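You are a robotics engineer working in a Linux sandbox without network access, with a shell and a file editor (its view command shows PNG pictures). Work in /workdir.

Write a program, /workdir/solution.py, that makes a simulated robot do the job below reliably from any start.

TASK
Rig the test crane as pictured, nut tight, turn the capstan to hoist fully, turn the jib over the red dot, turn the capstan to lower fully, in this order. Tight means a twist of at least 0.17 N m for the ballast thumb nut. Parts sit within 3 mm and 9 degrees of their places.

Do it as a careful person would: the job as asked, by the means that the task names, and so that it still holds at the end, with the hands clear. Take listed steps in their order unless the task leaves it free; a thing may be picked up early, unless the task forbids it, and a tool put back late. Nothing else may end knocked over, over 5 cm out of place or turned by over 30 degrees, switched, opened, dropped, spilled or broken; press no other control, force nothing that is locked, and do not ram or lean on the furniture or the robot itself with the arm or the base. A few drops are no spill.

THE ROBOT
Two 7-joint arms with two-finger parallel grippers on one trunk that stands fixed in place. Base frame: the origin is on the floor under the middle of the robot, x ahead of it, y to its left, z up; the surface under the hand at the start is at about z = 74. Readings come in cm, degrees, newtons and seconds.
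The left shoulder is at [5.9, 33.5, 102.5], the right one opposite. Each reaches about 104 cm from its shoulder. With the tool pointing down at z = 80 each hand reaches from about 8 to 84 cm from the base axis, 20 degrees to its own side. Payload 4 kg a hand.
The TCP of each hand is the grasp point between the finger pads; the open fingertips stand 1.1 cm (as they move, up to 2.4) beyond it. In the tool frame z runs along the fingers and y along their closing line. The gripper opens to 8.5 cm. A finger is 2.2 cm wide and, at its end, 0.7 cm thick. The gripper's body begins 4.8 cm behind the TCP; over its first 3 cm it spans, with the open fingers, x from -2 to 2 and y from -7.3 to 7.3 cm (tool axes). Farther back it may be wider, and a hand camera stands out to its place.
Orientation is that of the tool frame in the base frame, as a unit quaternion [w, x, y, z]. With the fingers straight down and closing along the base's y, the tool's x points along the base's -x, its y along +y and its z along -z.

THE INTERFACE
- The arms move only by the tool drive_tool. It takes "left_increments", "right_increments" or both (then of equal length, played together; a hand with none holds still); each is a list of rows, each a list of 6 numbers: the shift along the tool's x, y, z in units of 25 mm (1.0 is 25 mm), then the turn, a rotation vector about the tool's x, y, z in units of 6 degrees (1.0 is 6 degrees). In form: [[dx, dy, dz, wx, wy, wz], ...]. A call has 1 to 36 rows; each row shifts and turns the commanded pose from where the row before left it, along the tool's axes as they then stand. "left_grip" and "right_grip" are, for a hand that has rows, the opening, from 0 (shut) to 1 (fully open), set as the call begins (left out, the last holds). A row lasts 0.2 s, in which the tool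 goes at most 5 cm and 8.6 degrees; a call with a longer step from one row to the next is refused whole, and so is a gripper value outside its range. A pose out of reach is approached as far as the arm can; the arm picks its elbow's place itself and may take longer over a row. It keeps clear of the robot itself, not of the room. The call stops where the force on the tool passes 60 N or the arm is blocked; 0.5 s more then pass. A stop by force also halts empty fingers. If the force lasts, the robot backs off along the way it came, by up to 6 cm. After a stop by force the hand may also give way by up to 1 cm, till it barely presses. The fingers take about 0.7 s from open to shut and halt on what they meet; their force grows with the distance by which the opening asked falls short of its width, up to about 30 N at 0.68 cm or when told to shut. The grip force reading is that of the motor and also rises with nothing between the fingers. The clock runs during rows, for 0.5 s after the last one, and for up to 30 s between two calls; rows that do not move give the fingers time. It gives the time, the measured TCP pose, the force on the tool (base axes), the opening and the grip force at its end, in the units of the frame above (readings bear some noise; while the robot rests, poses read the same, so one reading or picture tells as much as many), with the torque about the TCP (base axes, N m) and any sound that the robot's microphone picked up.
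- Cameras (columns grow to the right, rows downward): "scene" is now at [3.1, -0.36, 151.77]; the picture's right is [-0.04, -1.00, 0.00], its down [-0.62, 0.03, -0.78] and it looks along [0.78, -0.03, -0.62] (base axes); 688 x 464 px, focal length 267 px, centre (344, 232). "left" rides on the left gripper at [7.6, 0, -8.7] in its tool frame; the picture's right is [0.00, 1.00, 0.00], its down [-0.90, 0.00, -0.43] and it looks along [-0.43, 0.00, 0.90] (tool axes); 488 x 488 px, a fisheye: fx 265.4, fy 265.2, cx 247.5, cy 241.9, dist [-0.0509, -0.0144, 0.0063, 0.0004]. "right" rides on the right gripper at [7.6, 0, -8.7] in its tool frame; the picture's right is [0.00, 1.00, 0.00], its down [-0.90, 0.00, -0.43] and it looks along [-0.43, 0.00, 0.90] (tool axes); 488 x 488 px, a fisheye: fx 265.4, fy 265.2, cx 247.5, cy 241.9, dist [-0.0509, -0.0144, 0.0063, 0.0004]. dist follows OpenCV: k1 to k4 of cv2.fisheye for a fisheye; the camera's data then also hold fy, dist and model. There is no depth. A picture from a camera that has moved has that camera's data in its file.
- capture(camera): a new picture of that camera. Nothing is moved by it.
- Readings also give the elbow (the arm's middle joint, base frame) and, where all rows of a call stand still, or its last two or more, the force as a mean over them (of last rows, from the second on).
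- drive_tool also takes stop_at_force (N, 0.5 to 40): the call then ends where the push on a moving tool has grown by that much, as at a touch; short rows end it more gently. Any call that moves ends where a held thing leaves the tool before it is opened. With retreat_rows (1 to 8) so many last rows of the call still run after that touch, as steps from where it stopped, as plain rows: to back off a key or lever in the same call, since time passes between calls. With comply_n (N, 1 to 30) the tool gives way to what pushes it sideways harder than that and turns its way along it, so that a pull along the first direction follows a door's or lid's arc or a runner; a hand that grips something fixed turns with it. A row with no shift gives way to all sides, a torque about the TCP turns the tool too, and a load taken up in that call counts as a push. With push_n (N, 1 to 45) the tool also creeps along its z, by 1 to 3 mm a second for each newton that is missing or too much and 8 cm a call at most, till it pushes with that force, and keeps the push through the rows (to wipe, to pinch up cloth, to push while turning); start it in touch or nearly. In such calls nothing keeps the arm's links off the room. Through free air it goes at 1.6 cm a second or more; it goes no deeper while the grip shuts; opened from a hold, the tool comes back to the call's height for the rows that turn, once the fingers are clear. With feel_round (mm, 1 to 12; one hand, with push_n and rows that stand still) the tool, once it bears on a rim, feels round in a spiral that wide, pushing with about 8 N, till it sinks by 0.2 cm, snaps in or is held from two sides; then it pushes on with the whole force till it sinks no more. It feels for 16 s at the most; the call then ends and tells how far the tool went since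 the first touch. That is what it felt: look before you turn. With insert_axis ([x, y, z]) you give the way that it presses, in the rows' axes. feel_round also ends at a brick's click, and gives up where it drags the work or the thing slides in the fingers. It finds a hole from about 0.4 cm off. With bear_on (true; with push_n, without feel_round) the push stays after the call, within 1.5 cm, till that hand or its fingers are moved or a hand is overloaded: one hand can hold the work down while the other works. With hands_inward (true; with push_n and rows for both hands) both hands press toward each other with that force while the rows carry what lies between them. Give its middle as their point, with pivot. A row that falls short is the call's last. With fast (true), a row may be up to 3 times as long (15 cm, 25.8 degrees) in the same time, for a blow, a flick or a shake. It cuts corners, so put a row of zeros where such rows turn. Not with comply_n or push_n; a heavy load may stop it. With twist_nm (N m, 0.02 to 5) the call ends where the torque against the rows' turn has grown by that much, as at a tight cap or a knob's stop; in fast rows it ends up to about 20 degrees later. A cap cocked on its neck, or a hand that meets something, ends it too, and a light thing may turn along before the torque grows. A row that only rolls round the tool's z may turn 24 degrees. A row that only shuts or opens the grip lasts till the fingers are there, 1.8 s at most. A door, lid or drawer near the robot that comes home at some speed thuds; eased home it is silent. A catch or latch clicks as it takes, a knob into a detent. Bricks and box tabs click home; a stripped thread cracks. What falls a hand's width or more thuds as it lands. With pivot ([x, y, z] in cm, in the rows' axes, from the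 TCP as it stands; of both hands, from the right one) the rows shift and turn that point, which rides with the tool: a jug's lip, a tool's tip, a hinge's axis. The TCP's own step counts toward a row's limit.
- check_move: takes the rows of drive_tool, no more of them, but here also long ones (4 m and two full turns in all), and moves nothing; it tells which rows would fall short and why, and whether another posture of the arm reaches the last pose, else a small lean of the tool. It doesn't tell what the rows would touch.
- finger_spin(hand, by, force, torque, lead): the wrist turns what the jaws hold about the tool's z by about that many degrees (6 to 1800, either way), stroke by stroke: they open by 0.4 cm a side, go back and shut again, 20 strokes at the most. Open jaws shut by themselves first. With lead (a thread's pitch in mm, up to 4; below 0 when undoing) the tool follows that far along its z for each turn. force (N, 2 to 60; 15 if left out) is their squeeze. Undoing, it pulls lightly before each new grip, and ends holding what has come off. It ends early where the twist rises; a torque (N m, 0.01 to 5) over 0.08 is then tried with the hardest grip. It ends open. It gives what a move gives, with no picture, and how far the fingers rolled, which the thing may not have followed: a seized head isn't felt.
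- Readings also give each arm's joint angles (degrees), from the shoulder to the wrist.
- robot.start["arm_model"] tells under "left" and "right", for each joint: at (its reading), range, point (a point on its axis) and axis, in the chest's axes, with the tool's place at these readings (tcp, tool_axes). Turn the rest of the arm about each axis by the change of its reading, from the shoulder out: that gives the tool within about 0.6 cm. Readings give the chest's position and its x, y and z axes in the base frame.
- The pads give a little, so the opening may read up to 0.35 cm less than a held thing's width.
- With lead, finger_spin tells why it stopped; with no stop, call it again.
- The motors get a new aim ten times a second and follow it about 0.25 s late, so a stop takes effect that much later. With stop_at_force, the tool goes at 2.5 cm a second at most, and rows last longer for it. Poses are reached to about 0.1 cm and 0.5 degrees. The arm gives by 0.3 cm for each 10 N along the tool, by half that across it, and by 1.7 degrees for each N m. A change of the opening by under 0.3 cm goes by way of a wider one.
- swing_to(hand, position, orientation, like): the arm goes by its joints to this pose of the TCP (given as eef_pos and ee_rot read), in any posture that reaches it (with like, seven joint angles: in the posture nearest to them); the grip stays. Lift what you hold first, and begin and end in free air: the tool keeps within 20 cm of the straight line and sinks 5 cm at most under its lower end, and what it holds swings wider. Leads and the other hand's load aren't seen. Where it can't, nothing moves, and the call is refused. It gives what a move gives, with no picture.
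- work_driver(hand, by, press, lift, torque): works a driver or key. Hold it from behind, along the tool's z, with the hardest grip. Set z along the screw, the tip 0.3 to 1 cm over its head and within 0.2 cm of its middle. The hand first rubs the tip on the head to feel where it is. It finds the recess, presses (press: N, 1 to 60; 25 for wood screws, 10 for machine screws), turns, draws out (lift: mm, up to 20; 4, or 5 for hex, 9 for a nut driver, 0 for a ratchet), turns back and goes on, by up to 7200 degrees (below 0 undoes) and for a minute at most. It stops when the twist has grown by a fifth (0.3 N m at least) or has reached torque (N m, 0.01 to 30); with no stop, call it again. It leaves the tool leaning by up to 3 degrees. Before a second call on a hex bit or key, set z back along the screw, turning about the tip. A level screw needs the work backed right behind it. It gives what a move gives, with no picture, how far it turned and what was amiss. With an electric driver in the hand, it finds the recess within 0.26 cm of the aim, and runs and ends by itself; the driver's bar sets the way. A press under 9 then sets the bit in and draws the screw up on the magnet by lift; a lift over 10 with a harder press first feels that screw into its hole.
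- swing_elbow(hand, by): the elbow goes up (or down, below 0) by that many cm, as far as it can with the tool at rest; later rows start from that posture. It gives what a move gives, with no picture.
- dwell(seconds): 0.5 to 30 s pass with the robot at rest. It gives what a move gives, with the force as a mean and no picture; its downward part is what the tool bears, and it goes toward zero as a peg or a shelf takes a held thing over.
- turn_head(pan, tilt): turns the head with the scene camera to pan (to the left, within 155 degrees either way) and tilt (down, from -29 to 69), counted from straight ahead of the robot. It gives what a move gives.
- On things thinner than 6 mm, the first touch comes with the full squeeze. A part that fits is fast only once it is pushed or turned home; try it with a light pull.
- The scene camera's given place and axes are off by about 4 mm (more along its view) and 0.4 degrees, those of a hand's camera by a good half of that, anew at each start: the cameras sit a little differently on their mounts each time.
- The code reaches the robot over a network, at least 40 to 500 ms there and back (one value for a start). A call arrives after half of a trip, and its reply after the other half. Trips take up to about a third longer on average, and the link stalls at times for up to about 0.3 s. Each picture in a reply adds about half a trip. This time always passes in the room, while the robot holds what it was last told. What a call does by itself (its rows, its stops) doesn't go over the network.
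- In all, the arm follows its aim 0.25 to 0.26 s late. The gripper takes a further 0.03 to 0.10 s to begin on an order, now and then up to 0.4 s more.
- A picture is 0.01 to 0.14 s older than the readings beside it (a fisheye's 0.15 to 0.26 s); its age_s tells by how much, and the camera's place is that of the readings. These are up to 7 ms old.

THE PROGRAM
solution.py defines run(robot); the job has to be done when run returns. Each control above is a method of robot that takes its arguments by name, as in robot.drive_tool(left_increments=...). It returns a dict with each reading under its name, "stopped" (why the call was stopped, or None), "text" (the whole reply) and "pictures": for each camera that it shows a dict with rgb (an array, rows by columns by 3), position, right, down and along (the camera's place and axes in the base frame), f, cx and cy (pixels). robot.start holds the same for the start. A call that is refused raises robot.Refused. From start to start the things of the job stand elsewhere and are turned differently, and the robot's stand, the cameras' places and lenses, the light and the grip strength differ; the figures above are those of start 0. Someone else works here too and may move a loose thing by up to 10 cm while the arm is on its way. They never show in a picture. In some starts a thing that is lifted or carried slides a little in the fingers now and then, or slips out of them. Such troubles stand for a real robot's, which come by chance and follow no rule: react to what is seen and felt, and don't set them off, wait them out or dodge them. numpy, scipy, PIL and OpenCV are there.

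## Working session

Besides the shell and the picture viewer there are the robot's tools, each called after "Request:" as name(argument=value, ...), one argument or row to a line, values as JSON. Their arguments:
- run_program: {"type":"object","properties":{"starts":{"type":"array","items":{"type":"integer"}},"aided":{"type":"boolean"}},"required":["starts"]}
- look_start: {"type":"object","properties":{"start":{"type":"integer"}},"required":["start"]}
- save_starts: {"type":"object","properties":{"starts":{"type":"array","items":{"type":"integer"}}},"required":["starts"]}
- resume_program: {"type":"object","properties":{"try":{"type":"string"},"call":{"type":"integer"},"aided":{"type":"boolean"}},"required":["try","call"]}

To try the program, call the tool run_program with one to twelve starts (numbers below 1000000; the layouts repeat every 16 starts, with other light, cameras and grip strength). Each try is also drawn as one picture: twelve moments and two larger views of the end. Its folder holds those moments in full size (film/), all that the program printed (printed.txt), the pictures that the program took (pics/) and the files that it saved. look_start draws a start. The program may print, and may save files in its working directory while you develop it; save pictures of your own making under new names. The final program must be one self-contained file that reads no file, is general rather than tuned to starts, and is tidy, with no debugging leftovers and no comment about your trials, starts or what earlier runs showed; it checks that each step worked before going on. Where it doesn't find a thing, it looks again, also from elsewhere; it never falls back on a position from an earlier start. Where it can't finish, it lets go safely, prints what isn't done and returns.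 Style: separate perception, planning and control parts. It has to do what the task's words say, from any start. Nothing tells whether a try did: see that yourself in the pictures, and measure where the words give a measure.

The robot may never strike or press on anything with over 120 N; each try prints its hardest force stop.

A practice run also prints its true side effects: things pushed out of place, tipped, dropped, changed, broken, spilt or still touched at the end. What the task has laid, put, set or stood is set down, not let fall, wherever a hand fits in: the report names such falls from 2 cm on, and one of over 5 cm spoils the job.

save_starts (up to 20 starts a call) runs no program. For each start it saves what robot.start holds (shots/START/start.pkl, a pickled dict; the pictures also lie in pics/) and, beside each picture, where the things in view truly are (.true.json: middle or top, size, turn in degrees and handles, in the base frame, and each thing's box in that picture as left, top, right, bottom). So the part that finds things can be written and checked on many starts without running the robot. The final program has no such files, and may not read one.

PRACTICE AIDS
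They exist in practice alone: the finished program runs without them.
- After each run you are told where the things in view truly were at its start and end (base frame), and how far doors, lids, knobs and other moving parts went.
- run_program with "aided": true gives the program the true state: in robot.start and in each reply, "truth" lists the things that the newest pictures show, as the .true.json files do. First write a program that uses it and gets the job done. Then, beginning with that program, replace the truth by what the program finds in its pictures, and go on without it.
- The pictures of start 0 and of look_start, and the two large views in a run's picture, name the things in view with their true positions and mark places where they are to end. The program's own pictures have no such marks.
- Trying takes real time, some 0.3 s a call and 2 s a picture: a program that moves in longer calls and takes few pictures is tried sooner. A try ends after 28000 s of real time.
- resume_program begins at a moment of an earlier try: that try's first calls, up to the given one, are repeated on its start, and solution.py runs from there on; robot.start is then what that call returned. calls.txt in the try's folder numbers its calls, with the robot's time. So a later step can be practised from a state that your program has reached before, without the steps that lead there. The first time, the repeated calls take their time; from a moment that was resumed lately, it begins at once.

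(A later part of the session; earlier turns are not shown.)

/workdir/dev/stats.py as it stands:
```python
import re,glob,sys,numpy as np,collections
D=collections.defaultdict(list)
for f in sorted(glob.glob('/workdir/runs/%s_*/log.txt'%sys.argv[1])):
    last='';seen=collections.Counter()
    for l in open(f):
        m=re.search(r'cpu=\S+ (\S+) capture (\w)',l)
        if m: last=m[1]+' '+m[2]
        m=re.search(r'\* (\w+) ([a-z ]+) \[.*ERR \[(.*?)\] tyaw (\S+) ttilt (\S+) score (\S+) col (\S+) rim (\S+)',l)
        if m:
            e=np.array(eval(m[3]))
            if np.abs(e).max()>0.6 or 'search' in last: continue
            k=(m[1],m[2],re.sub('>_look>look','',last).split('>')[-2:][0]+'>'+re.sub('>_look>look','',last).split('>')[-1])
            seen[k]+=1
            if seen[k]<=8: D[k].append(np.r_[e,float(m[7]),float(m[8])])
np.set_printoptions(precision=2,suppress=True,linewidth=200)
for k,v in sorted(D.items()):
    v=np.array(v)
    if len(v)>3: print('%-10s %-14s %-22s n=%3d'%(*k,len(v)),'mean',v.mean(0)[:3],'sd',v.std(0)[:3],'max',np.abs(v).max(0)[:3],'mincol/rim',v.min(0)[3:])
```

```bash
cd /workdir && F='s/ (left|right) joints allow[^|]*//; s/cpu=[0-9.]+ //; s/ j\[[^]]*\]//; s/wind>turn_capstan>//; s/; the commanded.*//; s/drive_tool r //'; f=runs/024_start327/log.txt; a=$(grep -n "Now hoisting" $f | cut -d: -f1); sed -n "$((a-75)),$((a-34))p" $f | grep -v -E "views|check_move" | sed -E "$F" | cut -c1-220; grep -E "refind crane|Now" $f | sed -E 's/.*tyaw ([-0-9.]+).*/\1/' | tr '\n' ' '; python3 dev/stats.py 024;  python3 dev/stats.py 023
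```

```text
613 t=937.4 advance>relay>go>travel drive_tool l increm=14 -> [44.11, -1.41, 84.73, -0.22, 0.12, -110.62] F[-1.5, -1.0, -0.3] M[-0.01, 0.03, 0.02] w2.99
614 t=938.4 advance>relay>go>travel drive_tool l increm=2 -> [43.95, -1.25, 85.14, 0.42, -0.41, -110.68] F[0.4, 0.0, 0.2] M[-0.04, 0.0, -0.01] w2.99
616 t=941.2 relay>set_down>go>travel drive_tool l increm=10 -> [43.89, -1.21, 82.27, 25.61, 14.9, -60.08] F[-0.6, -0.8, 1.0] M[-0.01, 0.02, -0.03] w2.99
617 t=942.2 relay>set_down>go>travel drive_tool l increm=2 -> [43.88, -1.18, 79.03, 26.15, 15.15, -60.03] F[-0.4, -0.4, -0.9] M[-0.01, 0.0, -0.01] w2.99
618 t=946.1 advance>relay>set_down>feel drive_tool l increm=20 stop_a=3.0 -> [43.89, -1.27, 76.59, 26.15, 15.15, -60.03] F[0.2, 0.2, 0.6] M[0.03, -0.03, 0.02] w2.99|stopped in row 16 (left hand): TOUCH
619 t=947.1 relay>set_down>release>set_fingers drive_tool l increm=1 grip=0.53 -> [43.89, -1.27, 76.59, 26.15, 15.15, -60.03] F[-0.2, 0.0, -0.1] M[0.0, -0.01, -0.01] w4.47
620 t=948.5 advance>relay>set_down>withdraw drive_tool l increm=4 -> [44.97, -3.18, 80.38, 26.15, 15.15, -60.03] F[-0.8, -1.2, -0.2] M[0.0, 0.02, -0.02] w4.47
622 t=952.5 use>park>go>travel drive_tool l increm=15 -> [34.34, 42.12, 104.1, -0.34, 0.11, 0.0] F[-0.2, -0.4, -1.1] M[0.01, 0.0, -0.01] w4.47
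623 t=953.5 use>park>go>travel drive_tool l increm=2 -> [33.84, 41.97, 103.88, 0.23, 0.11, -0.11] F[0.8, 0.2, -0.3] M[-0.01, 0.0, 0.0] w4.47
624 t=955.8 use>park>reset_posture>swing swing_to l positi=[34.0, 42.0, 104.0] -> [34.05, 41.96, 104.01, 0.23, 0.11, -0.11] F[-0.3, -1.1, 0.4] M[0.04, 0.0, 0.0] w4.47 
   * recognise capstan knob [43.41, -0.34, 74.92] yaw 0.0 tilt 0.0 ERR [0.01, -0.04, 0.02] tyaw -65.0 ttilt 0 score 20.8 col 0.90 rim 0.84 shown 1.00
633 t=968.1 advance>take>pick>travel increm=23 grip=0.61 -> [43.32, -0.6, 82.27, 0.23, -0.23, 179.89] F[0.1, 0.5, -0.2] M[-0.02, -0.03, -0.02] w5.20
634 t=969.1 advance>take>pick>travel increm=2 -> [43.49, -0.43, 80.78, -0.34, 0.23, 179.89] F[-0.7, 0.3, 0.8] M[0.01, 0.0, -0.02] w5.20
635 t=969.1 take>pick>_look>look capture r  PIC 100
   * judge capstan knob [43.3, -0.28, 74.92] yaw 0.0 tilt 0.1 ERR [-0.1, 0.02, 0.02] tyaw -65.0 ttilt 0 score 9.6 col 0.92 rim 0.77 shown 1.00
636 t=970.4 advance>take>pick>settle increm=2 -> [43.37, -0.33, 79.7, 0.23, 0.23, 180.46] F[0.0, 0.1, -0.1] M[-0.01, -0.04, -0.02] w5.20
637 t=972.7 advance>take>pick>feel increm=8 stop_a=4.0 -> [43.29, -0.21, 76.66, 0.11, -0.23, 179.89] F[-1.4, 0.4, -0.1] M[0.0, 0.0, 0.0] w5.20
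638 t=973.9 take>pick>grip>set_fingers increm=1 grip=0.0 -> [43.31, -0.2, 76.7, 0.11, -0.34, 179.89] F[-0.4, -0.1, -0.6] M[-0.02, 0.02, 0.02] w3.01
   * fit_held capstan knob [54.82, -9.71, 94.31] yaw -96.8 tilt 0.4 ERR [0.02, -0.11, -0.29] tyaw -162.0 ttilt 1 score 8.5 col 0.98 rim 0.66 shown 1.00 HELD d[0.01, 0.04, 0.32, 0.01, -0.02, 0.0]
   * refind crane [62.48, -12.45, 80.68] yaw -87.7 tilt 0.0 ERR [-0.02, 0.05, -0.02] tyaw 2.3 ttilt None score 448.4 col 0.97 rim 0.81 shown 0.75
644 t=981.1 fit>line_up>go>travel increm=4 -> [62.41, -9.28, 90.6, 0.09, -0.24, 92.11] F[-0.6, -0.5, -0.4] M[0.02, 0.0, 0.03] w3.01
645 t=982.1 fit>line_up>go>travel increm=2 -> [62.34, -8.87, 89.09, 0.09, -0.24, 92.51] F[0.1, -0.7, -0.1] M[0.02, -0.04, -0.04] w3.01
646 t=982.1 fit>line_up>_look>look capture r  PIC 102
   * fit_held capstan knob [62.39, -8.97, 87.04] yaw -87.5 tilt 0.2 ERR [-0.01, -0.17, -0.26] tyaw -153.0 ttilt 0 score 7.3 col 0.92 rim 0.60 shown 1.00 HELD d[0.01, 0.03, 0.31, 0.02, -0.03, -0.0]
647 t=983.4 fit>insert>settle increm=2 -> [62.37, -8.96, 88.02, 0.16, 0.33, 91.94] F[-0.1, 0.8, 0.1] M[0.01, 0.01, 0.0] w3.01
648 t=984.5 fit>insert>settle increm=1 -> [62.24, -9.0, 88.1, 0.08, 0.08, 92.27] F[-0.9, -0.7, -0.5] M[-0.02, 0.01, 0.0] w3.01
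649 t=985.3 fit>insert>settle increm=1 -> [62.37, -8.87, 88.04, 0.08, 0.08, 92.27] F[-0.1, 0.3, -0.6] M[0.01, 0.02, -0.01] w3.01
##### Now finding the crane. 0.0 0.0 0.0 0.0 0.0 ##### Now fitting the ballast slab. 0.0 0.0 ##### Now fitting the ballast slab. 0.0 -0.0 ##### Now fitting the ballast slab. -0.0 0.0 ##### Now fitting the thumb nut. 0.0 0.6 ##### Now fitting the engine hood. 0.6 0.6 ##### Now fitting the exhaust stack. 0.6 0.5 ##### Now fitting the cab. 0.5 2.3 ##### Now fitting the capstan knob. 2.3 4.9 ##### Now hoisting. 4.9 2.3 1.3 ##### Now turning the jib. 1.3 120.4 ##### Now lowering. 120.4 122.4 122.4 fit_held   ballast slab   fit>line_up r          n= 36 mean [-0.01 -0.02 -0.02] sd [0.05 0.04 0.04] max [0.1  0.12 0.1 ] mincol/rim [0.94 0.7 ]
fit_held   ballast slab   line_up>views r        n= 36 mean [-0.01 -0.02 -0.02] sd [0.03 0.05 0.04] max [0.09 0.1  0.13] mincol/rim [0.95 0.68]
fit_held   cab            fit>line_up r          n= 12 mean [-0.05  0.01  0.02] sd [0.06 0.05 0.05] max [0.16 0.1  0.11] mincol/rim [0.82 0.56]
fit_held   cab            line_up>views r        n= 12 mean [-0.01  0.   -0.03] sd [0.04 0.05 0.04] max [0.07 0.06 0.1 ] mincol/rim [0.76 0.55]
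fit_held   capstan knob   fit>line_up r          n= 12 mean [ 0.01 -0.03 -0.11] sd [0.03 0.1  0.11] max [0.07 0.22 0.31] mincol/rim [0.86 0.36]
fit_held   capstan knob   line_up>views r        n= 12 mean [ 0.01 -0.02 -0.08] sd [0.04 0.07 0.09] max [0.08 0.12 0.29] mincol/rim [0.95 0.46]
fit_held   engine hood    fit>line_up r          n= 12 mean [ 0.02  0.   -0.12] sd [0.04 0.05 0.06] max [0.1  0.09 0.23] mincol/rim [0.99 0.39]
fit_held   engine hood    line_up>views r        n= 12 mean [-0.07 -0.02 -0.18] sd [0.04 0.04 0.05] max [0.15 0.08 0.27] mincol/rim [0.98 0.53]
fit_held   exhaust stack  fit>line_up r          n= 12 mean [ 0.02 -0.02  0.04] sd [0.04 0.04 0.07] max [0.1  0.07 0.14] mincol/rim [0.98 0.28]
fit_held   exhaust stack  line_up>views r        n= 12 mean [ 0.01 -0.02  0.01] sd [0.03 0.04 0.06] max [0.1  0.09 0.11] mincol/rim [1.14 0.38]
fit_held   thumb nut      fit>line_up r          n= 12 mean [0.02 0.05 0.06] sd [0.03 0.05 0.07] max [0.08 0.13 0.16] mincol/rim [0.96 0.36]
fit_held   thumb nut      line_up>views r        n= 12 mean [0.01 0.03 0.04] sd [0.05 0.05 0.04] max [0.08 0.11 0.12] mincol/rim [0.95 0.49]
fit_on_peg ballast slab   gap_on_peg>views r     n= 36 mean [-0.02 -0.02  0.  ] sd [0.05 0.04 0.05] max [0.12 0.1  0.12] mincol/rim [0.95 0.64]
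fit_on_peg cab            gap_on_peg>views r     n= 12 mean [ 0.    0.01 -0.01] sd [0.05 0.04 0.05] max [0.11 0.08 0.14] mincol/rim [0.77 0.66]
fit_on_peg capstan knob   gap_on_peg>views r     n= 12 mean [0.02 0.03 0.07] sd [0.04 0.02 0.04] max [0.1  0.06 0.13] mincol/rim [0.85 0.85]
fit_on_peg engine hood    gap_on_peg>views r     n= 12 mean [ 0.04 -0.03 -0.13] sd [0.03 0.05 0.09] max [0.07 0.1  0.28] mincol/rim [0.99 0.58]
fit_on_peg exhaust stack  gap_on_peg>views r     n= 12 mean [ 0.02 -0.02  0.03] sd [0.03 0.04 0.04] max [0.07 0.08 0.09] mincol/rim [1.01 0.55]
fit_on_peg thumb nut      gap_on_peg>views r     n= 12 mean [ 0.01 -0.01  0.04] sd [0.02 0.03 0.04] max [0.05 0.08 0.09] mincol/rim [0.56 0.6 ]
judge      ballast slab   relay>pick l           n= 33 mean [ 0.05 -0.02  0.05] sd [0.08 0.05 0.06] max [0.28 0.17 0.17] mincol/rim [0.95 0.62]
judge      ballast slab   take>pick r            n= 41 mean [-0.    0.01  0.  ] sd [0.05 0.04 0.03] max [0.1  0.1  0.11] mincol/rim [0.98 0.82]
judge      cab            relay>pick l           n=  8 mean [ 0.03 -0.01  0.04] sd [0.07 0.08 0.06] max [0.18 0.11 0.16] mincol/rim [0.62 0.62]
judge      cab            take>pick r            n= 12 mean [-0.01 -0.   -0.05] sd [0.04 0.03 0.03] max [0.06 0.04 0.1 ] mincol/rim [0.62 0.69]
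judge      capstan knob   relay>pick l           n= 11 mean [-0.02  0.01  0.04] sd [0.05 0.08 0.06] max [0.11 0.18 0.15] mincol/rim [0.95 0.59]
judge      capstan knob   take>pick r            n= 12 mean [-0.02 -0.01  0.02] sd [0.06 0.03 0.02] max [0.11 0.06 0.05] mincol/rim [0.89 0.7 ]
judge      crane          calibrate>views r      n= 12 mean [-0.02  0.03 -0.02] sd [0.01 0.01 0.  ] max [0.04 0.05 0.03] mincol/rim [0.98 0.73]
judge      engine hood    relay>pick l           n=  7 mean [-0.01 -0.04 -0.04] sd [0.02 0.07 0.03] max [0.05 0.15 0.11] mincol/rim [0.93 0.66]
judge      engine hood    take>pick r            n= 14 mean [-0.02 -0.01 -0.11] sd [0.04 0.04 0.04] max [0.1  0.12 0.16] mincol/rim [0.93 0.66]
judge      exhaust stack  relay>pick l           n= 10 mean [-0.02  0.01  0.04] sd [0.08 0.07 0.06] max [0.24 0.13 0.1 ] mincol/rim [1.33 0.45]
judge      exhaust stack  take>pick r            n= 13 mean [-0.   -0.01  0.03] sd [0.04 0.03 0.04] max [0.06 0.07 0.09] mincol/rim [1.34 0.38]
judge      thumb nut      relay>pick l           n= 10 mean [0.01 0.02 0.13] sd [0.08 0.08 0.05] max [0.17 0.14 0.19] mincol/rim [0.92 0.4 ]
judge      thumb nut      take>pick r            n= 12 mean [0.01 0.   0.06] sd [0.04 0.04 0.04] max [0.07 0.06 0.14] mincol/rim [0.92 0.59]
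recognise  ballast slab   inspect>views l        n= 33 mean [ 0.07 -0.    0.05] sd [0.05 0.06 0.07] max [0.2  0.16 0.17] mincol/rim [0.95 0.77]
recognise  ballast slab   inspect>views r        n= 44 mean [-0.   -0.01  0.  ] sd [0.04 0.04 0.04] max [0.09 0.09 0.13] mincol/rim [0.94 0.81]
recognise  cab            inspect>views l        n=  8 mean [ 0.07 -0.03  0.04] sd [0.08 0.06 0.07] max [0.18 0.12 0.16] mincol/rim [0.66 0.7 ]
recognise  cab            inspect>views r        n= 15 mean [-0.   -0.01 -0.03] sd [0.04 0.04 0.04] max [0.08 0.07 0.09] mincol/rim [0.53 0.72]
recognise  capstan knob   inspect>views l        n= 11 mean [ 0.08 -0.    0.05] sd [0.05 0.03 0.06] max [0.19 0.05 0.16] mincol/rim [0.92 0.75]
recognise  capstan knob   inspect>views r        n= 13 mean [0.02 0.   0.01] sd [0.03 0.05 0.04] max [0.07 0.09 0.1 ] mincol/rim [0.88 0.79]
recognise  engine hood    inspect>views l        n=  7 mean [ 0.07 -0.   -0.02] sd [0.05 0.02 0.03] max [0.14 0.04 0.08] mincol/rim [0.85 0.67]
recognise  engine hood    inspect>views r        n= 16 mean [ 0.   -0.   -0.09] sd [0.04 0.04 0.04] max [0.08 0.11 0.15] mincol/rim [0.83 0.66]
recognise  thumb nut      inspect>views l        n= 11 mean [ 0.07 -0.    0.14] sd [0.04 0.06 0.05] max [0.13 0.09 0.2 ] mincol/rim [0.67 0.55]
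recognise  thumb nut      inspect>views r        n= 14 mean [ 0.01 -0.    0.04] sd [0.03 0.03 0.05] max [0.08 0.06 0.14] mincol/rim [0.75 0.4 ]
refind     crane          calibrate>views r      n= 11 mean [ 0.02  0.15 -0.02] sd [0.15 0.17 0.  ] max [0.29 0.45 0.02] mincol/rim [0.96 0.72]
refind     crane          find_fixtures>look s   n=  6 mean [ 0.01  0.22 -0.02] sd [0.32 0.21 0.  ] max [0.57 0.48 0.02] mincol/rim [0.99 0.67]
refind     crane          gap_on_peg>views r     n= 96 mean [-0.    0.02 -0.02] sd [0.03 0.03 0.01] max [0.12 0.11 0.04] mincol/rim [0.93 0.66]
refind     crane          line_up>views r        n= 96 mean [ 0.    0.02 -0.02] sd [0.03 0.03 0.01] max [0.09 0.1  0.03] mincol/rim [0.91 0.66]
refind     crane          look_over>views r      n= 86 mean [-0.01  0.02 -0.02] sd [0.02 0.02 0.01] max [0.06 0.07 0.04] mincol/rim [0.9  0.61]
refind     parts board    calibrate>views l      n= 11 mean [ 0.13 -0.02 -0.4 ] sd [0.15 0.24 0.  ] max [0.39 0.6  0.41] mincol/rim [0.84 0.61]
fit_held   ballast slab   fit>line_up r          n= 36 mean [-0.02 -0.02 -0.01] sd [0.04 0.04 0.05] max [0.14 0.09 0.12] mincol/rim [0.92 0.72]
fit_held   ballast slab   line_up>views r        n= 36 mean [-0.01 -0.02 -0.02] sd [0.04 0.05 0.04] max [0.1  0.1  0.13] mincol/rim [0.93 0.73]
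fit_held   cab            fit>line_up r          n= 12 mean [-0.04  0.03  0.03] sd [0.04 0.04 0.04] max [0.11 0.08 0.11] mincol/rim [0.82 0.52]
fit_held   cab            line_up>views r        n= 12 mean [-0.01 -0.   -0.01] sd [0.05 0.04 0.04] max [0.1  0.08 0.08] mincol/rim [0.75 0.55]
fit_held   capstan knob   fit>line_up r          n= 12 mean [ 0.    0.02 -0.07] sd [0.04 0.06 0.07] max [0.06 0.11 0.26] mincol/rim [0.84 0.48]
fit_held   capstan knob   line_up>views r        n= 12 mean [ 0.02 -0.   -0.06] sd [0.03 0.07 0.07] max [0.06 0.17 0.26] mincol/rim [0.94 0.54]
fit_held   engine hood    fit>line_up r          n= 12 mean [-0.   -0.03 -0.09] sd [0.05 0.03 0.05] max [0.07 0.07 0.14] mincol/rim [1.   0.45]
fit_held   engine hood    line_up>views r        n= 12 mean [-0.05 -0.01 -0.18] sd [0.03 0.02 0.04] max [0.1  0.07 0.28] mincol/rim [0.97 0.57]
fit_held   exhaust stack  fit>line_up r          n= 12 mean [-0.   -0.03  0.02] sd [0.04 0.03 0.04] max [0.08 0.08 0.1 ] mincol/rim [0.95 0.32]
fit_held   exhaust stack  line_up>views r        n= 12 mean [-0.01 -0.01 -0.02] sd [0.03 0.04 0.04] max [0.08 0.1  0.09] mincol/rim [1.34 0.46]
fit_held   thumb nut      fit>line_up r          n= 12 mean [0.03 0.03 0.04] sd [0.02 0.05 0.07] max [0.06 0.13 0.21] mincol/rim [0.96 0.37]
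fit_held   thumb nut      line_up>views r        n= 12 mean [0.01 0.03 0.04] sd [0.04 0.04 0.04] max [0.08 0.08 0.12] mincol/rim [0.94 0.47]
fit_on_peg ballast slab   gap_on_peg>views r     n= 36 mean [-0.02 -0.04  0.02] sd [0.03 0.03 0.05] max [0.09 0.1  0.18] mincol/rim [0.95 0.63]
fit_on_peg cab            gap_on_peg>views r     n= 12 mean [-0.02  0.03  0.  ] sd [0.04 0.03 0.02] max [0.08 0.08 0.03] mincol/rim [0.76 0.68]
fit_on_peg capstan knob   gap_on_peg>views r     n= 12 mean [0.02 0.05 0.03] sd [0.04 0.02 0.07] max [0.09 0.07 0.12] mincol/rim [0.85 0.84]
fit_on_peg engine hood    gap_on_peg>views r     n= 12 mean [ 0.04 -0.02 -0.14] sd [0.03 0.03 0.05] max [0.08 0.07 0.2 ] mincol/rim [0.98 0.58]
fit_on_peg exhaust stack  gap_on_peg>views r     n= 12 mean [0.01 0.   0.03] sd [0.04 0.03 0.05] max [0.06 0.05 0.12] mincol/rim [1.08 0.55]
fit_on_peg thumb nut      gap_on_peg>views r     n= 12 mean [ 0.01 -0.01  0.04] sd [0.04 0.02 0.03] max [0.08 0.04 0.11] mincol/rim [0.7  0.62]
judge      ballast slab   relay>pick l           n= 35 mean [ 0.01 -0.01  0.06] sd [0.08 0.06 0.06] max [0.14 0.17 0.19] mincol/rim [0.96 0.73]
judge      ballast slab   take>pick r            n= 37 mean [ 0.02 -0.    0.  ] sd [0.04 0.04 0.03] max [0.11 0.08 0.07] mincol/rim [0.99 0.82]
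judge      cab            relay>pick l           n=  9 mean [ 0.07 -0.02  0.03] sd [0.06 0.05 0.07] max [0.16 0.1  0.15] mincol/rim [0.62 0.64]
judge      cab            take>pick r            n= 12 mean [-0.01 -0.01 -0.04] sd [0.03 0.05 0.02] max [0.05 0.14 0.08] mincol/rim [0.49 0.67]
judge      capstan knob   relay>pick l           n= 10 mean [-0.   -0.03  0.04] sd [0.04 0.08 0.07] max [0.1  0.2  0.15] mincol/rim [0.95 0.68]
judge      capstan knob   take>pick r            n= 12 mean [-0.    0.01  0.03] sd [0.06 0.03 0.02] max [0.11 0.06 0.07] mincol/rim [0.89 0.69]
judge      crane          calibrate>views r      n= 12 mean [-0.01  0.03 -0.02] sd [0.   0.01 0.  ] max [0.01 0.04 0.03] mincol/rim [0.98 0.76]
judge      engine hood    relay>pick l           n= 11 mean [-0.01  0.01 -0.08] sd [0.05 0.07 0.07] max [0.11 0.13 0.25] mincol/rim [0.92 0.64]
judge      engine hood    take>pick r            n= 12 mean [ 0.01 -0.01 -0.12] sd [0.05 0.03 0.04] max [0.1  0.07 0.17] mincol/rim [0.89 0.72]
judge      exhaust stack  relay>pick l           n= 10 mean [-0.02  0.03  0.06] sd [0.05 0.09 0.06] max [0.11 0.15 0.15] mincol/rim [0.86 0.39]
judge      exhaust stack  take>pick r            n= 13 mean [0.02 0.   0.04] sd [0.03 0.04 0.03] max [0.07 0.08 0.1 ] mincol/rim [1.46 0.51]
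judge      thumb nut      relay>pick l           n= 11 mean [-0.    0.01  0.12] sd [0.04 0.11 0.03] max [0.12 0.23 0.19] mincol/rim [0.74 0.27]
judge      thumb nut      take>pick r            n= 12 mean [-0.01 -0.01  0.06] sd [0.04 0.04 0.04] max [0.08 0.06 0.14] mincol/rim [0.94 0.58]
recognise  ballast slab   inspect>views l        n= 36 mean [0.06 0.02 0.06] sd [0.05 0.04 0.06] max [0.19 0.12 0.2 ] mincol/rim [0.93 0.74]
recognise  ballast slab   inspect>views r        n= 39 mean [ 0.   -0.01  0.  ] sd [0.03 0.05 0.04] max [0.08 0.25 0.18] mincol/rim [0.96 0.77]
recognise  cab            inspect>views l        n=  9 mean [ 0.09 -0.03  0.03] sd [0.04 0.04 0.07] max [0.16 0.08 0.15] mincol/rim [0.66 0.73]
recognise  cab            inspect>views r        n= 14 mean [-0.   -0.   -0.02] sd [0.04 0.04 0.04] max [0.09 0.07 0.07] mincol/rim [0.5  0.65]
recognise  capstan knob   inspect>views l        n= 10 mean [ 0.07 -0.02  0.04] sd [0.05 0.03 0.08] max [0.16 0.06 0.16] mincol/rim [0.94 0.75]
recognise  capstan knob   inspect>views r        n= 13 mean [0.03 0.   0.01] sd [0.03 0.03 0.04] max [0.08 0.06 0.09] mincol/rim [0.85 0.8 ]
recognise  engine hood    inspect>views l        n= 11 mean [ 0.05  0.01 -0.07] sd [0.05 0.02 0.07] max [0.12 0.05 0.25] mincol/rim [0.87 0.68]
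recognise  engine hood    inspect>views r        n= 12 mean [ 0.01 -0.02 -0.09] sd [0.04 0.04 0.04] max [0.06 0.09 0.16] mincol/rim [0.77 0.76]
recognise  thumb nut      inspect>views l        n= 11 mean [ 0.07 -0.    0.12] sd [0.04 0.06 0.03] max [0.13 0.13 0.19] mincol/rim [0.72 0.59]
recognise  thumb nut      inspect>views r        n= 14 mean [ 0.01 -0.01  0.04] sd [0.03 0.04 0.05] max [0.06 0.07 0.14] mincol/rim [0.78 0.42]
refind     crane          calibrate>views r      n= 12 mean [ 0.2   0.03 -0.02] sd [0.15 0.11 0.  ] max [0.41 0.24 0.02] mincol/rim [0.96 0.71]
refind     crane          find_fixtures>look s   n=  7 mean [ 0.02  0.16 -0.02] sd [0.27 0.36 0.  ] max [0.55 0.59 0.02] mincol/rim [0.99 0.63]
refind     crane          gap_on_peg>views r     n= 96 mean [-0.    0.03 -0.02] sd [0.03 0.03 0.01] max [0.11 0.11 0.04] mincol/rim [0.91 0.64]
refind     crane          line_up>views r        n= 96 mean [ 0.    0.03 -0.02] sd [0.03 0.03 0.01] max [0.06 0.09 0.03] mincol/rim [0.91 0.67]
refind     crane          look_over>views r      n= 80 mean [-0.01  0.02 -0.02] sd [0.03 0.03 0.01] max [0.09 0.07 0.04] mincol/rim [0.9  0.61]
refind     parts board    calibrate>views l      n= 12 mean [ 0.14  0.02 -0.4 ] sd [0.18 0.19 0.  ] max [0.38 0.4  0.41] mincol/rim [0.85 0.54]
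```

```bash
cd /workdir && wc -l src/*.py && cat build.sh && cat src/g_job.py
```

```text
    94 src/a_geometry.py
   325 src/b_shapes.py
   319 src/c_vision.py
   289 src/d_world.py
   441 src/e_plan.py
   305 src/f_control.py
   526 src/g_job.py
  2299 total
#!/bin/sh
cd /workdir
cat src/[a-g]_*.py > clean.py
if [ "$1" = dev ]; then cat clean.py dev/hooks.py > solution.py; else cp clean.py solution.py; fi
python dev/undef.py clean.py | grep -v "unused local"


# =============================================================================
# The job: finding the crane, fetching and fitting the parts, and working the crane.
# =============================================================================

CLOSE_UP, OVERVIEW = 20, 28
SLAB_SEATED = 0.65
BALLAST_PLAY = 0.5
NUT_PITCH_MM = 1.0
NUT_TORQUES = (0.24, 0.24, 0.24, 0.21, 0.21, 0.19, 0.19)
CAPSTAN_TRAVEL, HOOK_LOWERED, HOOK_HOISTED = 300, -1.92, 5.93


def find_fixtures(bench):
    """With both arms out of the way, find the crane, the dot, the board and the leaflet from the head."""
    for arm in (bench.left, bench.right):
        arm.rise_clear()
        arm.reset_posture()
    for pan, tilt in ((0, 48), (-12, 40), (12, 55), (-30, 48), (30, 48)):
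        bench.world = find_world(bench.body.look(pan, tilt)) or bench.world
        if bench.world and bench.world.leaflet:
            return
    if not bench.world:
        raise Setback("the crane, its red dot or the parts board doesn't show")


def calibrate(bench):
    """Measure the fixtures exactly, and with them how the cameras sit on the hands."""
    world, left, right = bench.world, bench.left, bench.right
    views = []
    for yaw, distance in ((0, 30), (-90, 24), (90, 26), (160, 21)):
        views += bench.views(right, apply(world.crane.pose, (-4, 0, 4)), 2, distance, yaw=yaw)
    if len(views) < 4:
        raise Setback("the right hand can't look at the crane")
    crane = refind(world.crane, views[:1], [], 2, 2).thing
    crane, = adjust([crane], [slack(0.6, 0.01, 0.03, 1)], views, [], (8, 6, 4, 3, 2, 2), right.mount)
    if judge(crane, views, []).rim < 0.4:
        raise Setback("the crane doesn't show clearly")
    world.crane, world.site = crane, Thing(SITE, crane.pose)
    world.dot = refind(world.dot, views, [crane], 2, 0).thing

    views = [view for yaw in (-70, 70) for view in bench.views(left, world.board.middle + Z, 2, 30, yaw=yaw)]
    if len(views) < 2:
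        raise Setback("the left hand can't look at the board")
    board = refind(world.board, views[:1], [crane], 2, 2).thing
    world.board, _ = adjust([board, crane], [slack(0.6, 0.01, 0.03, 1), slack(0.03, 0.01, 0.03, 0.1)],
                            views, [], (8, 6, 4, 3, 2, 2), left.mount)
    if world.leaflet:
        foot = apply(world.leaflet.pose, (LEAFLET.bounds.low[0] - 3, 0, 3))
        match = refind(world.leaflet, bench.views(left, foot, 1, 32, 40) + views, [crane], 3, 4)
        world.leaflet = match.thing if match.rim > 0.3 else world.leaflet
    world.doubt = 0.0


def check_crane(bench, views):
    """Measure the crane again in these views; if it isn't there, find it from the head. A few views place
    its pivot less well than the many before them, so a slight shift is mostly put down to them."""
    world = bench.world
    match = refind(world.crane, views, [], 1.5, 6) if views else None
    if match and match.rim > 0.3 and match.colour > 0.6:
        shift = match.thing.pose[:3, 3] - world.crane.pose[:3, 3]
        return world.move_crane(shifted(match.thing.pose, -0.8 * shift * (np.linalg.norm(shift) < 0.3)))
    bench.empty_hand()
    found = find_fixture(world.crane.shape, bench.body.look(0, 48), world.crane.pose[2, 3], [])
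    if found and level_distance(found.middle, world.crane.middle) > 1.5:
        world.move_crane(found.pose)
    raise Setback("the crane doesn't show where it stood")


class Fetcher:
    """Finds the loose parts and brings them into the right hand."""

    def __init__(self, bench):
        self.bench, self.world = bench, bench.world
        self.last_seen, self.mistaken = self.world.board.middle, []

    def missing(self):
        """The shapes of the parts that are neither fitted nor known to lie somewhere."""
        shapes = [fitting.shape for fitting in FITTINGS[len(self.world.fitted):]]
        for part in self.world.loose:
            if part.shape in shapes:
                shapes.remove(part.shape)
        return shapes

    def arms_for(self, spot):
        """Both arms, the better one for a spot first: the right one as far as it reaches with ease."""
        arms = [self.bench.right, self.bench.left]
        right, left = (level_distance(spot, arm.limb.shoulder) for arm in arms)
        return arms if right < max(66, left) else arms[::-1]

    def search(self, is_done, slant):
        """Look over the table, outward from where a part was last seen."""
        bench, world, views = self.bench, self.world, []
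        cells, cell = search_cells(world), np.r_[self.last_seen[:2], TABLE + 1]

        def nearer_arm(spot):
            return min((bench.left, bench.right), key=lambda arm: level_distance(spot, arm.limb.shoulder))

        def note(parts):
            world.loose += [part for part in parts
                            if part and sum(level_distance(part.middle, spot) < 1.5 for spot in self.mistaken) < 2]

        while cells and not is_done():
            cell[2] = world.ground(cell + 9 * Z)[0] + 1
            for view in bench.views(nearer_arm(cell), cell, 1, OVERVIEW, slant):
                views = [view, *views[:7]]
                note(scan_colours(view, cell, 13, world, self.missing()))
                if STACK in self.missing():
                    note([find_stack(views, cell, 15, world)])
            cells.sort(key=lambda spot: level_distance(spot, self.last_seen) + 0.2 * level_distance(spot, cell)
                       + 10 * (nearer_arm(spot) is not bench.working))
            cell = cells.pop(0)

    def find(self, shape):
        """The nearest loose part of that shape. Those not known are searched for, at last also where
        another part was seen that looks like it."""
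        for slant in (26, 40, 15):
            self.search(lambda: shape not in self.missing(), slant)
            known = [part for part in self.world.loose if part.shape is shape]
            if known:
                return min(known, key=lambda part: level_distance(part.middle, self.bench.right.limb.shoulder))
            self.world.loose = [part for part in self.world.loose if part.shape not in lookalikes(shape)]
            self.mistaken = []
        raise Failure(f"the {shape.name} is nowhere to be seen")

    def inspect(self, arm, part):
        """The part as it shows from close by; None if the arm can't look at it."""
        self.last_seen = part.middle
        views = self.bench.views(arm, part.middle, 2, CLOSE_UP)
        if len(views) < (2 if part.shape is STACK else 1):
            return None
        self.world.loose.remove(part)
        seen = examine(part, views, self.world)
        if not seen:
            self.mistaken.append(part.middle)
            raise Setback(f"the {part.shape.name} isn't where it was seen")
        self.world.loose.append(seen)
        if seen.shape is not part.shape:
            raise Setback(f"what was taken for the {part.shape.name} is the {seen.shape.name}")
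        return seen

    def pick(self, arm, part, grasp, onward=()):
        """Take the part with this hold. False if the arm has no way to it, or none onward."""
        way = self.bench.way(arm, backed(grasp.station, 4), grasp.opening, [grasp.station, *grasp.way_out, *onward])
        if not way:
            return False
        arm.travel(way, grasp.opening)
        self.world.loose.remove(part)
        view, others = arm.look(), self.world.fixtures() + self.world.loose
        match = judge(adjust([part], [slack(0.1, 0.03, 0.3, 1)], [view], others, (3, 2))[0], [view], others)
        if match.shown > 0.4 and (match.colour < 0.3 or match.rim < 0.2):
            raise Setback(f"the {part.shape.name} has been moved")
        arm.settle(backed(grasp.station, 3), 0.1)
        if arm.feel(grasp.station, 4.0, 0.4) and not arm.is_at(grasp.station, 0.35, 3):
            raise Setback(f"the fingers met something on their way to the {part.shape.name}")
        miss = apply(inverse(arm.tool), grasp.station[:3]) * (1, 0, 1)
        try:
            arm.grip(Thing(part.shape, shifted(grasp.held.pose, miss)), grasp.width)
        except Setback:
            self.mistaken.append(part.middle)
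            raise
        if grasp.way_out:
            arm.drive(arm.path(grasp.way_out, 1.0))
        return True

    def take(self, part, fitting):
        """Take a part for its fitting, if it stands upright and the right hand can get at it."""
        arm = self.bench.right
        if part.tilt > 8 or not self.world.lies_level(part):
            return False
        holds = grasps(fitting_options(part, fitting), self.bench.room(arm, part))
        return any(self.pick(arm, part, grasp) for grasp in holds[:6])

    def relay(self, arm, part):
        """Move a part to a free spot near the right hand, standing it up on the way."""
        fitting = next(fitting for fitting in FITTINGS if fitting.shape is part.shape)
        plans = relays(part, self.bench.room(arm, part), stages(self.world, part),
                       lambda placed: next_strain(placed, fitting, self.bench.right.limb))
        for grasp, placing in itertools.islice(plans, 72):
            onward = [offset(grasp.station, 7 * Z), *by_plumb(grasp.station, placing), offset(placing, 7 * Z), placing]
            if self.pick(arm, part, grasp, onward):
                try:
                    for station in onward[1:-2]:
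                        self.bench.go(arm, station)
                    self.bench.set_down(arm, placing)
                finally:
                    self.last_seen = arm.station[:3]
                return True
        return False

    def advance(self, fitting):
        """Take a part for its fitting, or else bring it nearer to that, or else move a neighbour out of the
        fingers' way. True once it is in the right hand."""
        spot = self.find(fitting.shape).middle
        for part in self.world.parts_near(spot):
            for arm in self.arms_for(part.middle):
                seen = self.inspect(arm, part)
                if seen and seen.shape is fitting.shape and arm is self.bench.right and self.take(seen, fitting):
                    return True
                if seen and self.relay(arm, seen):
                    return False
                part = seen or part
        self.bench.park()
        for part in self.world.parts_near(spot)[:1]:
            self.world.loose.remove(part)
        self.mistaken.append(spot)
        raise Setback(f"neither hand can get at the {fitting.shape.name}")

    def fetch(self, fitting):
        """Ends with the part in the right hand, held as its fitting needs it."""
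        def attempt(_):
            if not any(self.advance(fitting) for _ in range(4)):
                self.bench.park()
                raise Setback(f"the right hand can't take the {fitting.shape.name} as it stands")

        try:
            self.bench.persist(attempt, 10)
        except Setback as setback:
            raise Failure(setback) from None


def nominal_hold(fitting):
    """The part in the tool's frame when it is held just as planned, and its width between the pads."""
    frame, width = grip_frame(fitting.shape, fitting.yaw)
    return Thing(fitting.shape, inverse(frame)), width


class Fitter:
    """Puts parts on the crane with the right hand."""

    def __init__(self, bench, fetcher):
        self.bench, self.world, self.arm, self.fetcher = bench, bench.world, bench.right, fetcher
        self.may_be_on = False

    def seat(self, fitting, held):
        """The station at which a part so held is at its home."""
        return self.arm.limb.station(self.world.on_crane(fitting.part).pose @ inverse(held.pose))

    def peg_top(self, fitting):
        return self.world.on_crane(fitting.part).pose[:3, 3] + Z * (fitting.lead_in + 0.5)

    def check_hold(self, fitting, view, planned):
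        """See how the part sits in the fingers; if it has slid far, it has to be taken afresh."""
        match = fit_held(planned, view, [self.world.crane])
        view.in_front.append(Thing(planned.shape, view.carrier @ match.thing.pose))
        self.arm.held = match.thing
        slid = np.linalg.norm(match.thing.middle - planned.middle)
        tipped = angle_between(match.thing.pose[:3, 2], planned.pose[:3, 2])
        askew = self.arm.width > nominal_hold(fitting)[1] + 0.17
        if match.rim < 0.25 or slid > 0.7 or tipped > 7 or askew:
            raise Setback(f"the {planned.shape.name} has slid in the fingers")

    def line_up(self, fitting):
        """Bring the held part over its peg, by what the camera shows of both."""
        planned = self.arm.held
        views = self.bench.views(self.arm, self.peg_top(fitting), 1, CLOSE_UP + 2,
                                 yaw=self.seat(fitting, planned)[5])
        for view in views:
            self.check_hold(fitting, view, planned)
        check_crane(self.bench, views)
        self.bench.go(self.arm, offset(self.seat(fitting, self.arm.held), Z * (fitting.lead_in + 1.2)))
        self.check_hold(fitting, self.arm.look(), planned)

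    def lower(self, seat, force=4.0):
        """Lower the part straight down till it bears. Gives its height over its home."""
        station = self.arm.station
        self.arm.feel(np.r_[station[:2], seat[2] - 0.4, station[3:]], force)
        return self.arm.station[2] - seat[2]

    def slide_home(self, fitting, seat):
        """Work a slab that has found the stud down over the pins."""
        for yaw in (0, 0, 1.5, -1.5, 3, -3, 5, -5):
            self.arm.ease()
            self.arm.drive(self.arm.path([np.r_[self.arm.station[:3] + 0.25 * Z, seat[3:5], seat[5] + yaw]]))
            if self.lower(seat, 6.0) < SLAB_SEATED:
                return True
        return False

    def start_thread(self, fitting, seat):
        """Give the nut half a turn on the stud; it has caught if it then resists a light pull."""
        arm = self.arm
        axis, start = apply(arm.tool, arm.held.pose[:3, 3]), arm.station
        arm.drive([swung(start, axis, -angle) for angle in np.arange(7.5, 181, 7.5)], push_n=3)
        arm.ease()
        if arm.resists_pull(0.45):
            return True
        arm.drive(arm.path([offset(arm.station, 0.3 * Z), offset(start, 0.6 * Z)]))
        return False

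    def press_home(self, fitting, seat, clicks):
        """Press the part, harder once it gives, till one more click than these is heard. One that goes down
        in silence has to resist a pull; if it comes up, it is pressed once more where the peg has led it."""
        arm = self.arm
        for again in (False, True):
            if again:
                self.lower(seat)
            for force in (7, 12, 18):
                arm.press(force)
                if self.bench.body.clicks > clicks:
                    return True
                if arm.station[2] - seat[2] > fitting.lead_in - 0.12:
                    return False
            if arm.station[2] - seat[2] < 0.3 and arm.resists_pull(fitting.lead_in + 0.5):
                return True
        return False

    def engage(self, fitting, seat):
        """Lower the part from over its peg. True if it went on."""
        clicks = self.bench.body.clicks
        gap = self.lower(seat)
        if fitting.shape is SLAB:
            return gap < SLAB_SEATED or gap < fitting.lead_in - 0.4 and self.slide_home(fitting, seat)
        if fitting.shape is NUT:
            return gap < fitting.lead_in + 0.08 and self.start_thread(fitting, seat)
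        return self.press_home(fitting, seat, clicks)

    def insert(self, fitting):
        """Feel for the peg, in small hops round where it was seen."""
        seat = self.seat(fitting, self.arm.held)
        for hop in hops():
            over = offset(seat, hop + Z * (fitting.lead_in + 0.35))
            if self.arm.station[2] < over[2]:
                self.arm.drive(self.arm.path([np.r_[self.arm.station[:2], over[2], self.arm.station[3:]]], 1.0))
            self.arm.settle(over)
            if self.engage(fitting, seat):
                return
        raise Setback(f"the {fitting.shape.name} didn't find its peg")

    def retake(self, fitting, gap):
        """Grip a part that sits on its peg, and go on with it."""
        held, width = nominal_hold(fitting)
        seat = self.seat(fitting, held)
        self.bench.go(self.arm, offset(seat, Z * (gap + 4)), width + 1.0)
        self.arm.settle(offset(seat, Z * (gap + 3)))
        self.arm.feel(offset(seat, Z * gap))
        self.may_be_on = False
        self.arm.grip(held, width)
        self.may_be_on = True
        if fitting.shape is NUT and gap < fitting.lead_in - 0.3:
            return
        if not self.engage(fitting, seat):
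            self.insert(fitting)

    def tighten(self, fitting):
        """Run the nut down with the fingers and make it tight. Fingers that slip on it are asked for less."""
        arm, (held, _) = self.arm, nominal_hold(fitting)
        seat = self.seat(fitting, held)
        for turns, torque in zip(itertools.count(0, 2), NUT_TORQUES):
            arm.settle(offset(seat, Z * max(0, 0.4 - turns * NUT_PITCH_MM / 10)))
            if arm.spin(720, NUT_PITCH_MM, torque):
                return
        raise Setback("the thumb nut doesn't get tight")

    def gap_on_peg(self, fitting):
        """How far above its home the part is seen to sit on its peg; None if it isn't there."""
        views = self.bench.views(self.arm, self.peg_top(fitting), 2, CLOSE_UP)
        if not views:
            raise Setback("the right hand can't look at the crane")
        home = self.world.on_crane(fitting.part)
        for view in views:
            view.in_front.append(home)
        check_crane(self.bench, views)
        for view in views:
            view.in_front.remove(home)
        return gap_over_home(fitting.part, fitting.lead_in, views, self.world)

    def fit(self, fitting):
        """One attempt at a step of the rigging. If an earlier one may have left the part on its peg, it
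        looks there first."""
        gap = self.gap_on_peg(fitting) if self.may_be_on else None
        if gap is None:
            self.may_be_on = False
            self.fetcher.fetch(fitting)
            try:
                self.line_up(fitting)
                self.may_be_on = True
                self.insert(fitting)
            finally:
                self.fetcher.last_seen = self.arm.station[:3]
        else:
            self.retake(fitting, gap)
        self.arm.release(0.8)
        if fitting.shape is NUT:
            self.tighten(fitting)
        self.arm.withdraw(4.5)
        gap = self.gap_on_peg(fitting)
        if gap is None or gap > 0.3:
            raise Setback(f"the {fitting.shape.name} doesn't sit at its home")
        self.world.add_fitted(fitting.part)
        self.may_be_on = False


class Operator:
    """Works the rigged crane with the right hand."""

    def __init__(self, bench):
        self.bench, self.world, self.arm = bench, bench.world, bench.right

    def look_over(self):
        """Measure the crane and the dot again."""
        world = self.world
        views = self.bench.views(self.arm, apply(world.crane.pose, (-2, 0, 5.5)), 2, CLOSE_UP + 4)
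        check_crane(self.bench, views)
        match = refind(world.dot, views, [world.crane, Thing(TRACKS, world.site.pose)], 1.5, 0)
        if match.shown > 0.5 and match.rim > 0.5:
            world.dot = match.thing

    def hook_height(self):
        middle = apply(self.world.crane.pose, (JIB_REACH, 0, (HOOK_LOWERED + HOOK_HOISTED) / 2))
        for distance in (24, 30):
            views = self.bench.views(self.arm, middle, 2, distance, 50)
            height = hook_height(views, self.world) if views else None
            if height is not None:
                return height
        raise Setback("the hook block doesn't show")

    def come_down(self, station, opening):
        """Bring the open fingers down round something on the crane."""
        self.bench.go(self.arm, offset(station, 4 * Z), opening)
        self.arm.settle(offset(station, 2.5 * Z))
        if self.arm.feel(station, 4.0, 0.4):
            raise Setback("the fingers met the crane")
        self.arm.settle(station)

    def twist_knob(self, width, sense, stroke, brisk):
        """Give the knob one stroke with a light grip, briskly that far and then slowly. True at its stop."""
        arm = self.arm
        arm.set_fingers(width - 0.22)
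        if arm.width < width - 0.15:
            raise Setback("the fingers missed the capstan knob")
        arm.ease()
        near, end = (offset(arm.station, yaw=sense * angle) for angle in (min(brisk, stroke), stroke))
        return (brisk > 0 and arm.drive(between(arm.station, near, 1, 6), twist_nm=0.15)
                or brisk < stroke and arm.drive(between(arm.station, end, 1, 1.5), twist_nm=0.07))

    def turn_capstan(self, sense, angle):
        """Turn the knob, stroke by stroke, up to its stop, which is about that far off. True if it is there."""
        arm, knob = self.arm, FITTINGS[-1]
        held, width = nominal_hold(knob)
        middle = arm.limb.station(self.world.on_crane(knob.part).pose @ inverse(held.pose))
        middle[5] = arm.limb.easy_yaw(tool_at(middle))
        while angle > -30:
            stroke = min(180, angle + 30)
            start = offset(middle, yaw=-sense * stroke / 2)
            self.come_down(start, width + 1.2)
            try:
                stopped = self.twist_knob(width, sense, stroke, angle - 20)
                angle -= abs(arm.station[5] - start[5]) if stopped else stroke
            finally:
                arm.release(1.0)
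            arm.withdraw(3)
            if stopped:
                return angle < 20
        return True

    def wind(self, end):
        """Turn the capstan till the hook block is at this end of its travel. Clockwise hoists."""
        sense, at_stop = -1 if end == HOOK_HOISTED else 1, False
        for _ in range(5):
            self.look_over()
            angle = sense * (self.hook_height() - end) / (HOOK_HOISTED - HOOK_LOWERED) * CAPSTAN_TRAVEL
            if at_stop and angle < 18:
                return
            at_stop = self.turn_capstan(sense, max(angle, 0))
        raise Setback("the hook block doesn't come to the end of its travel")

    def way_to_dot(self):
        """The angle by which the jib is seen to be short of the red dot."""
        self.look_over()
        crane = self.world.crane.pose
        return wrap(heading(self.world.dot.middle - crane[:3, 3]) - heading(crane[:3, 0]))

    def slew(self):
        """Turn the jib till it stands over the red dot, with the fingers loosely round the ballast."""
        arm, world = self.arm, self.world
        for _ in range(4):
            angle, pivot = self.way_to_dot(), world.crane.pose[:3, 3]
            if abs(angle) < 2:
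                return
            ballast, (_, width) = world.on_crane(FITTINGS[1].part), grip_frame(SLAB, 0)
            stations = [arm.limb.station(ballast.pose @ grip_frame(SLAB, yaw)[0]) for yaw in (0, 180)]
            self.come_down(min(stations, key=lambda station: arm.limb.strain(station)
                               + arm.limb.strain(swung(station, pivot, angle))), width + 2 * BALLAST_PLAY)
            lag = np.sign(angle) * np.degrees(BALLAST_PLAY / np.linalg.norm(STUD))
            start, turns = arm.station, np.linspace(0, angle + lag, 4 + int(abs(angle) / 2.5))[1:]
            arm.drive([swung(start, pivot, part) for part in turns], stop_at_force=10)
            world.move_crane(nudged(world.crane.pose, np.r_[0, 0, 0, 0, 0, arm.station[5] - start[5] - lag]))
            arm.release(0.8)
            arm.withdraw(5)
        raise Setback("the jib doesn't come over the red dot")


def job(bench):
    """Do the job; gives the name of each step before it is begun."""
    yield "finding the crane"
    bench.persist(lambda _: find_fixtures(bench), 2)
    bench.persist(lambda _: calibrate(bench), 3)
    fetcher = Fetcher(bench)
    bench.persist(lambda _: fetcher.search(lambda: not fetcher.missing(), 26), 3)
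    fitter = Fitter(bench, fetcher)
    for fitting in FITTINGS:
        yield f"fitting the {fitting.shape.name}"
        bench.persist(lambda _: fitter.fit(fitting), 8)
    operator = Operator(bench)
    for _ in range(3):
        yield "hoisting"
        bench.persist(lambda _: operator.wind(HOOK_HOISTED), 5)
        yield "turning the jib"
        bench.persist(lambda _: operator.slew(), 5)
        yield "lowering"
        bench.persist(lambda _: operator.wind(HOOK_LOWERED), 5)
        if abs(bench.persist(lambda _: operator.way_to_dot(), 3)) < 5:
            return
    raise Failure("the jib doesn't stay over the red dot")


def run(robot):
    bench, step = Bench(robot), None
    try:
        for step in job(bench):
            print(f"Now {step}.")
        print("The crane is rigged and tested.")
    except (Setback, Failure) as trouble:
        print(f"Not done: {step} and all after it, since {trouble}.")
    bench.retire()
```

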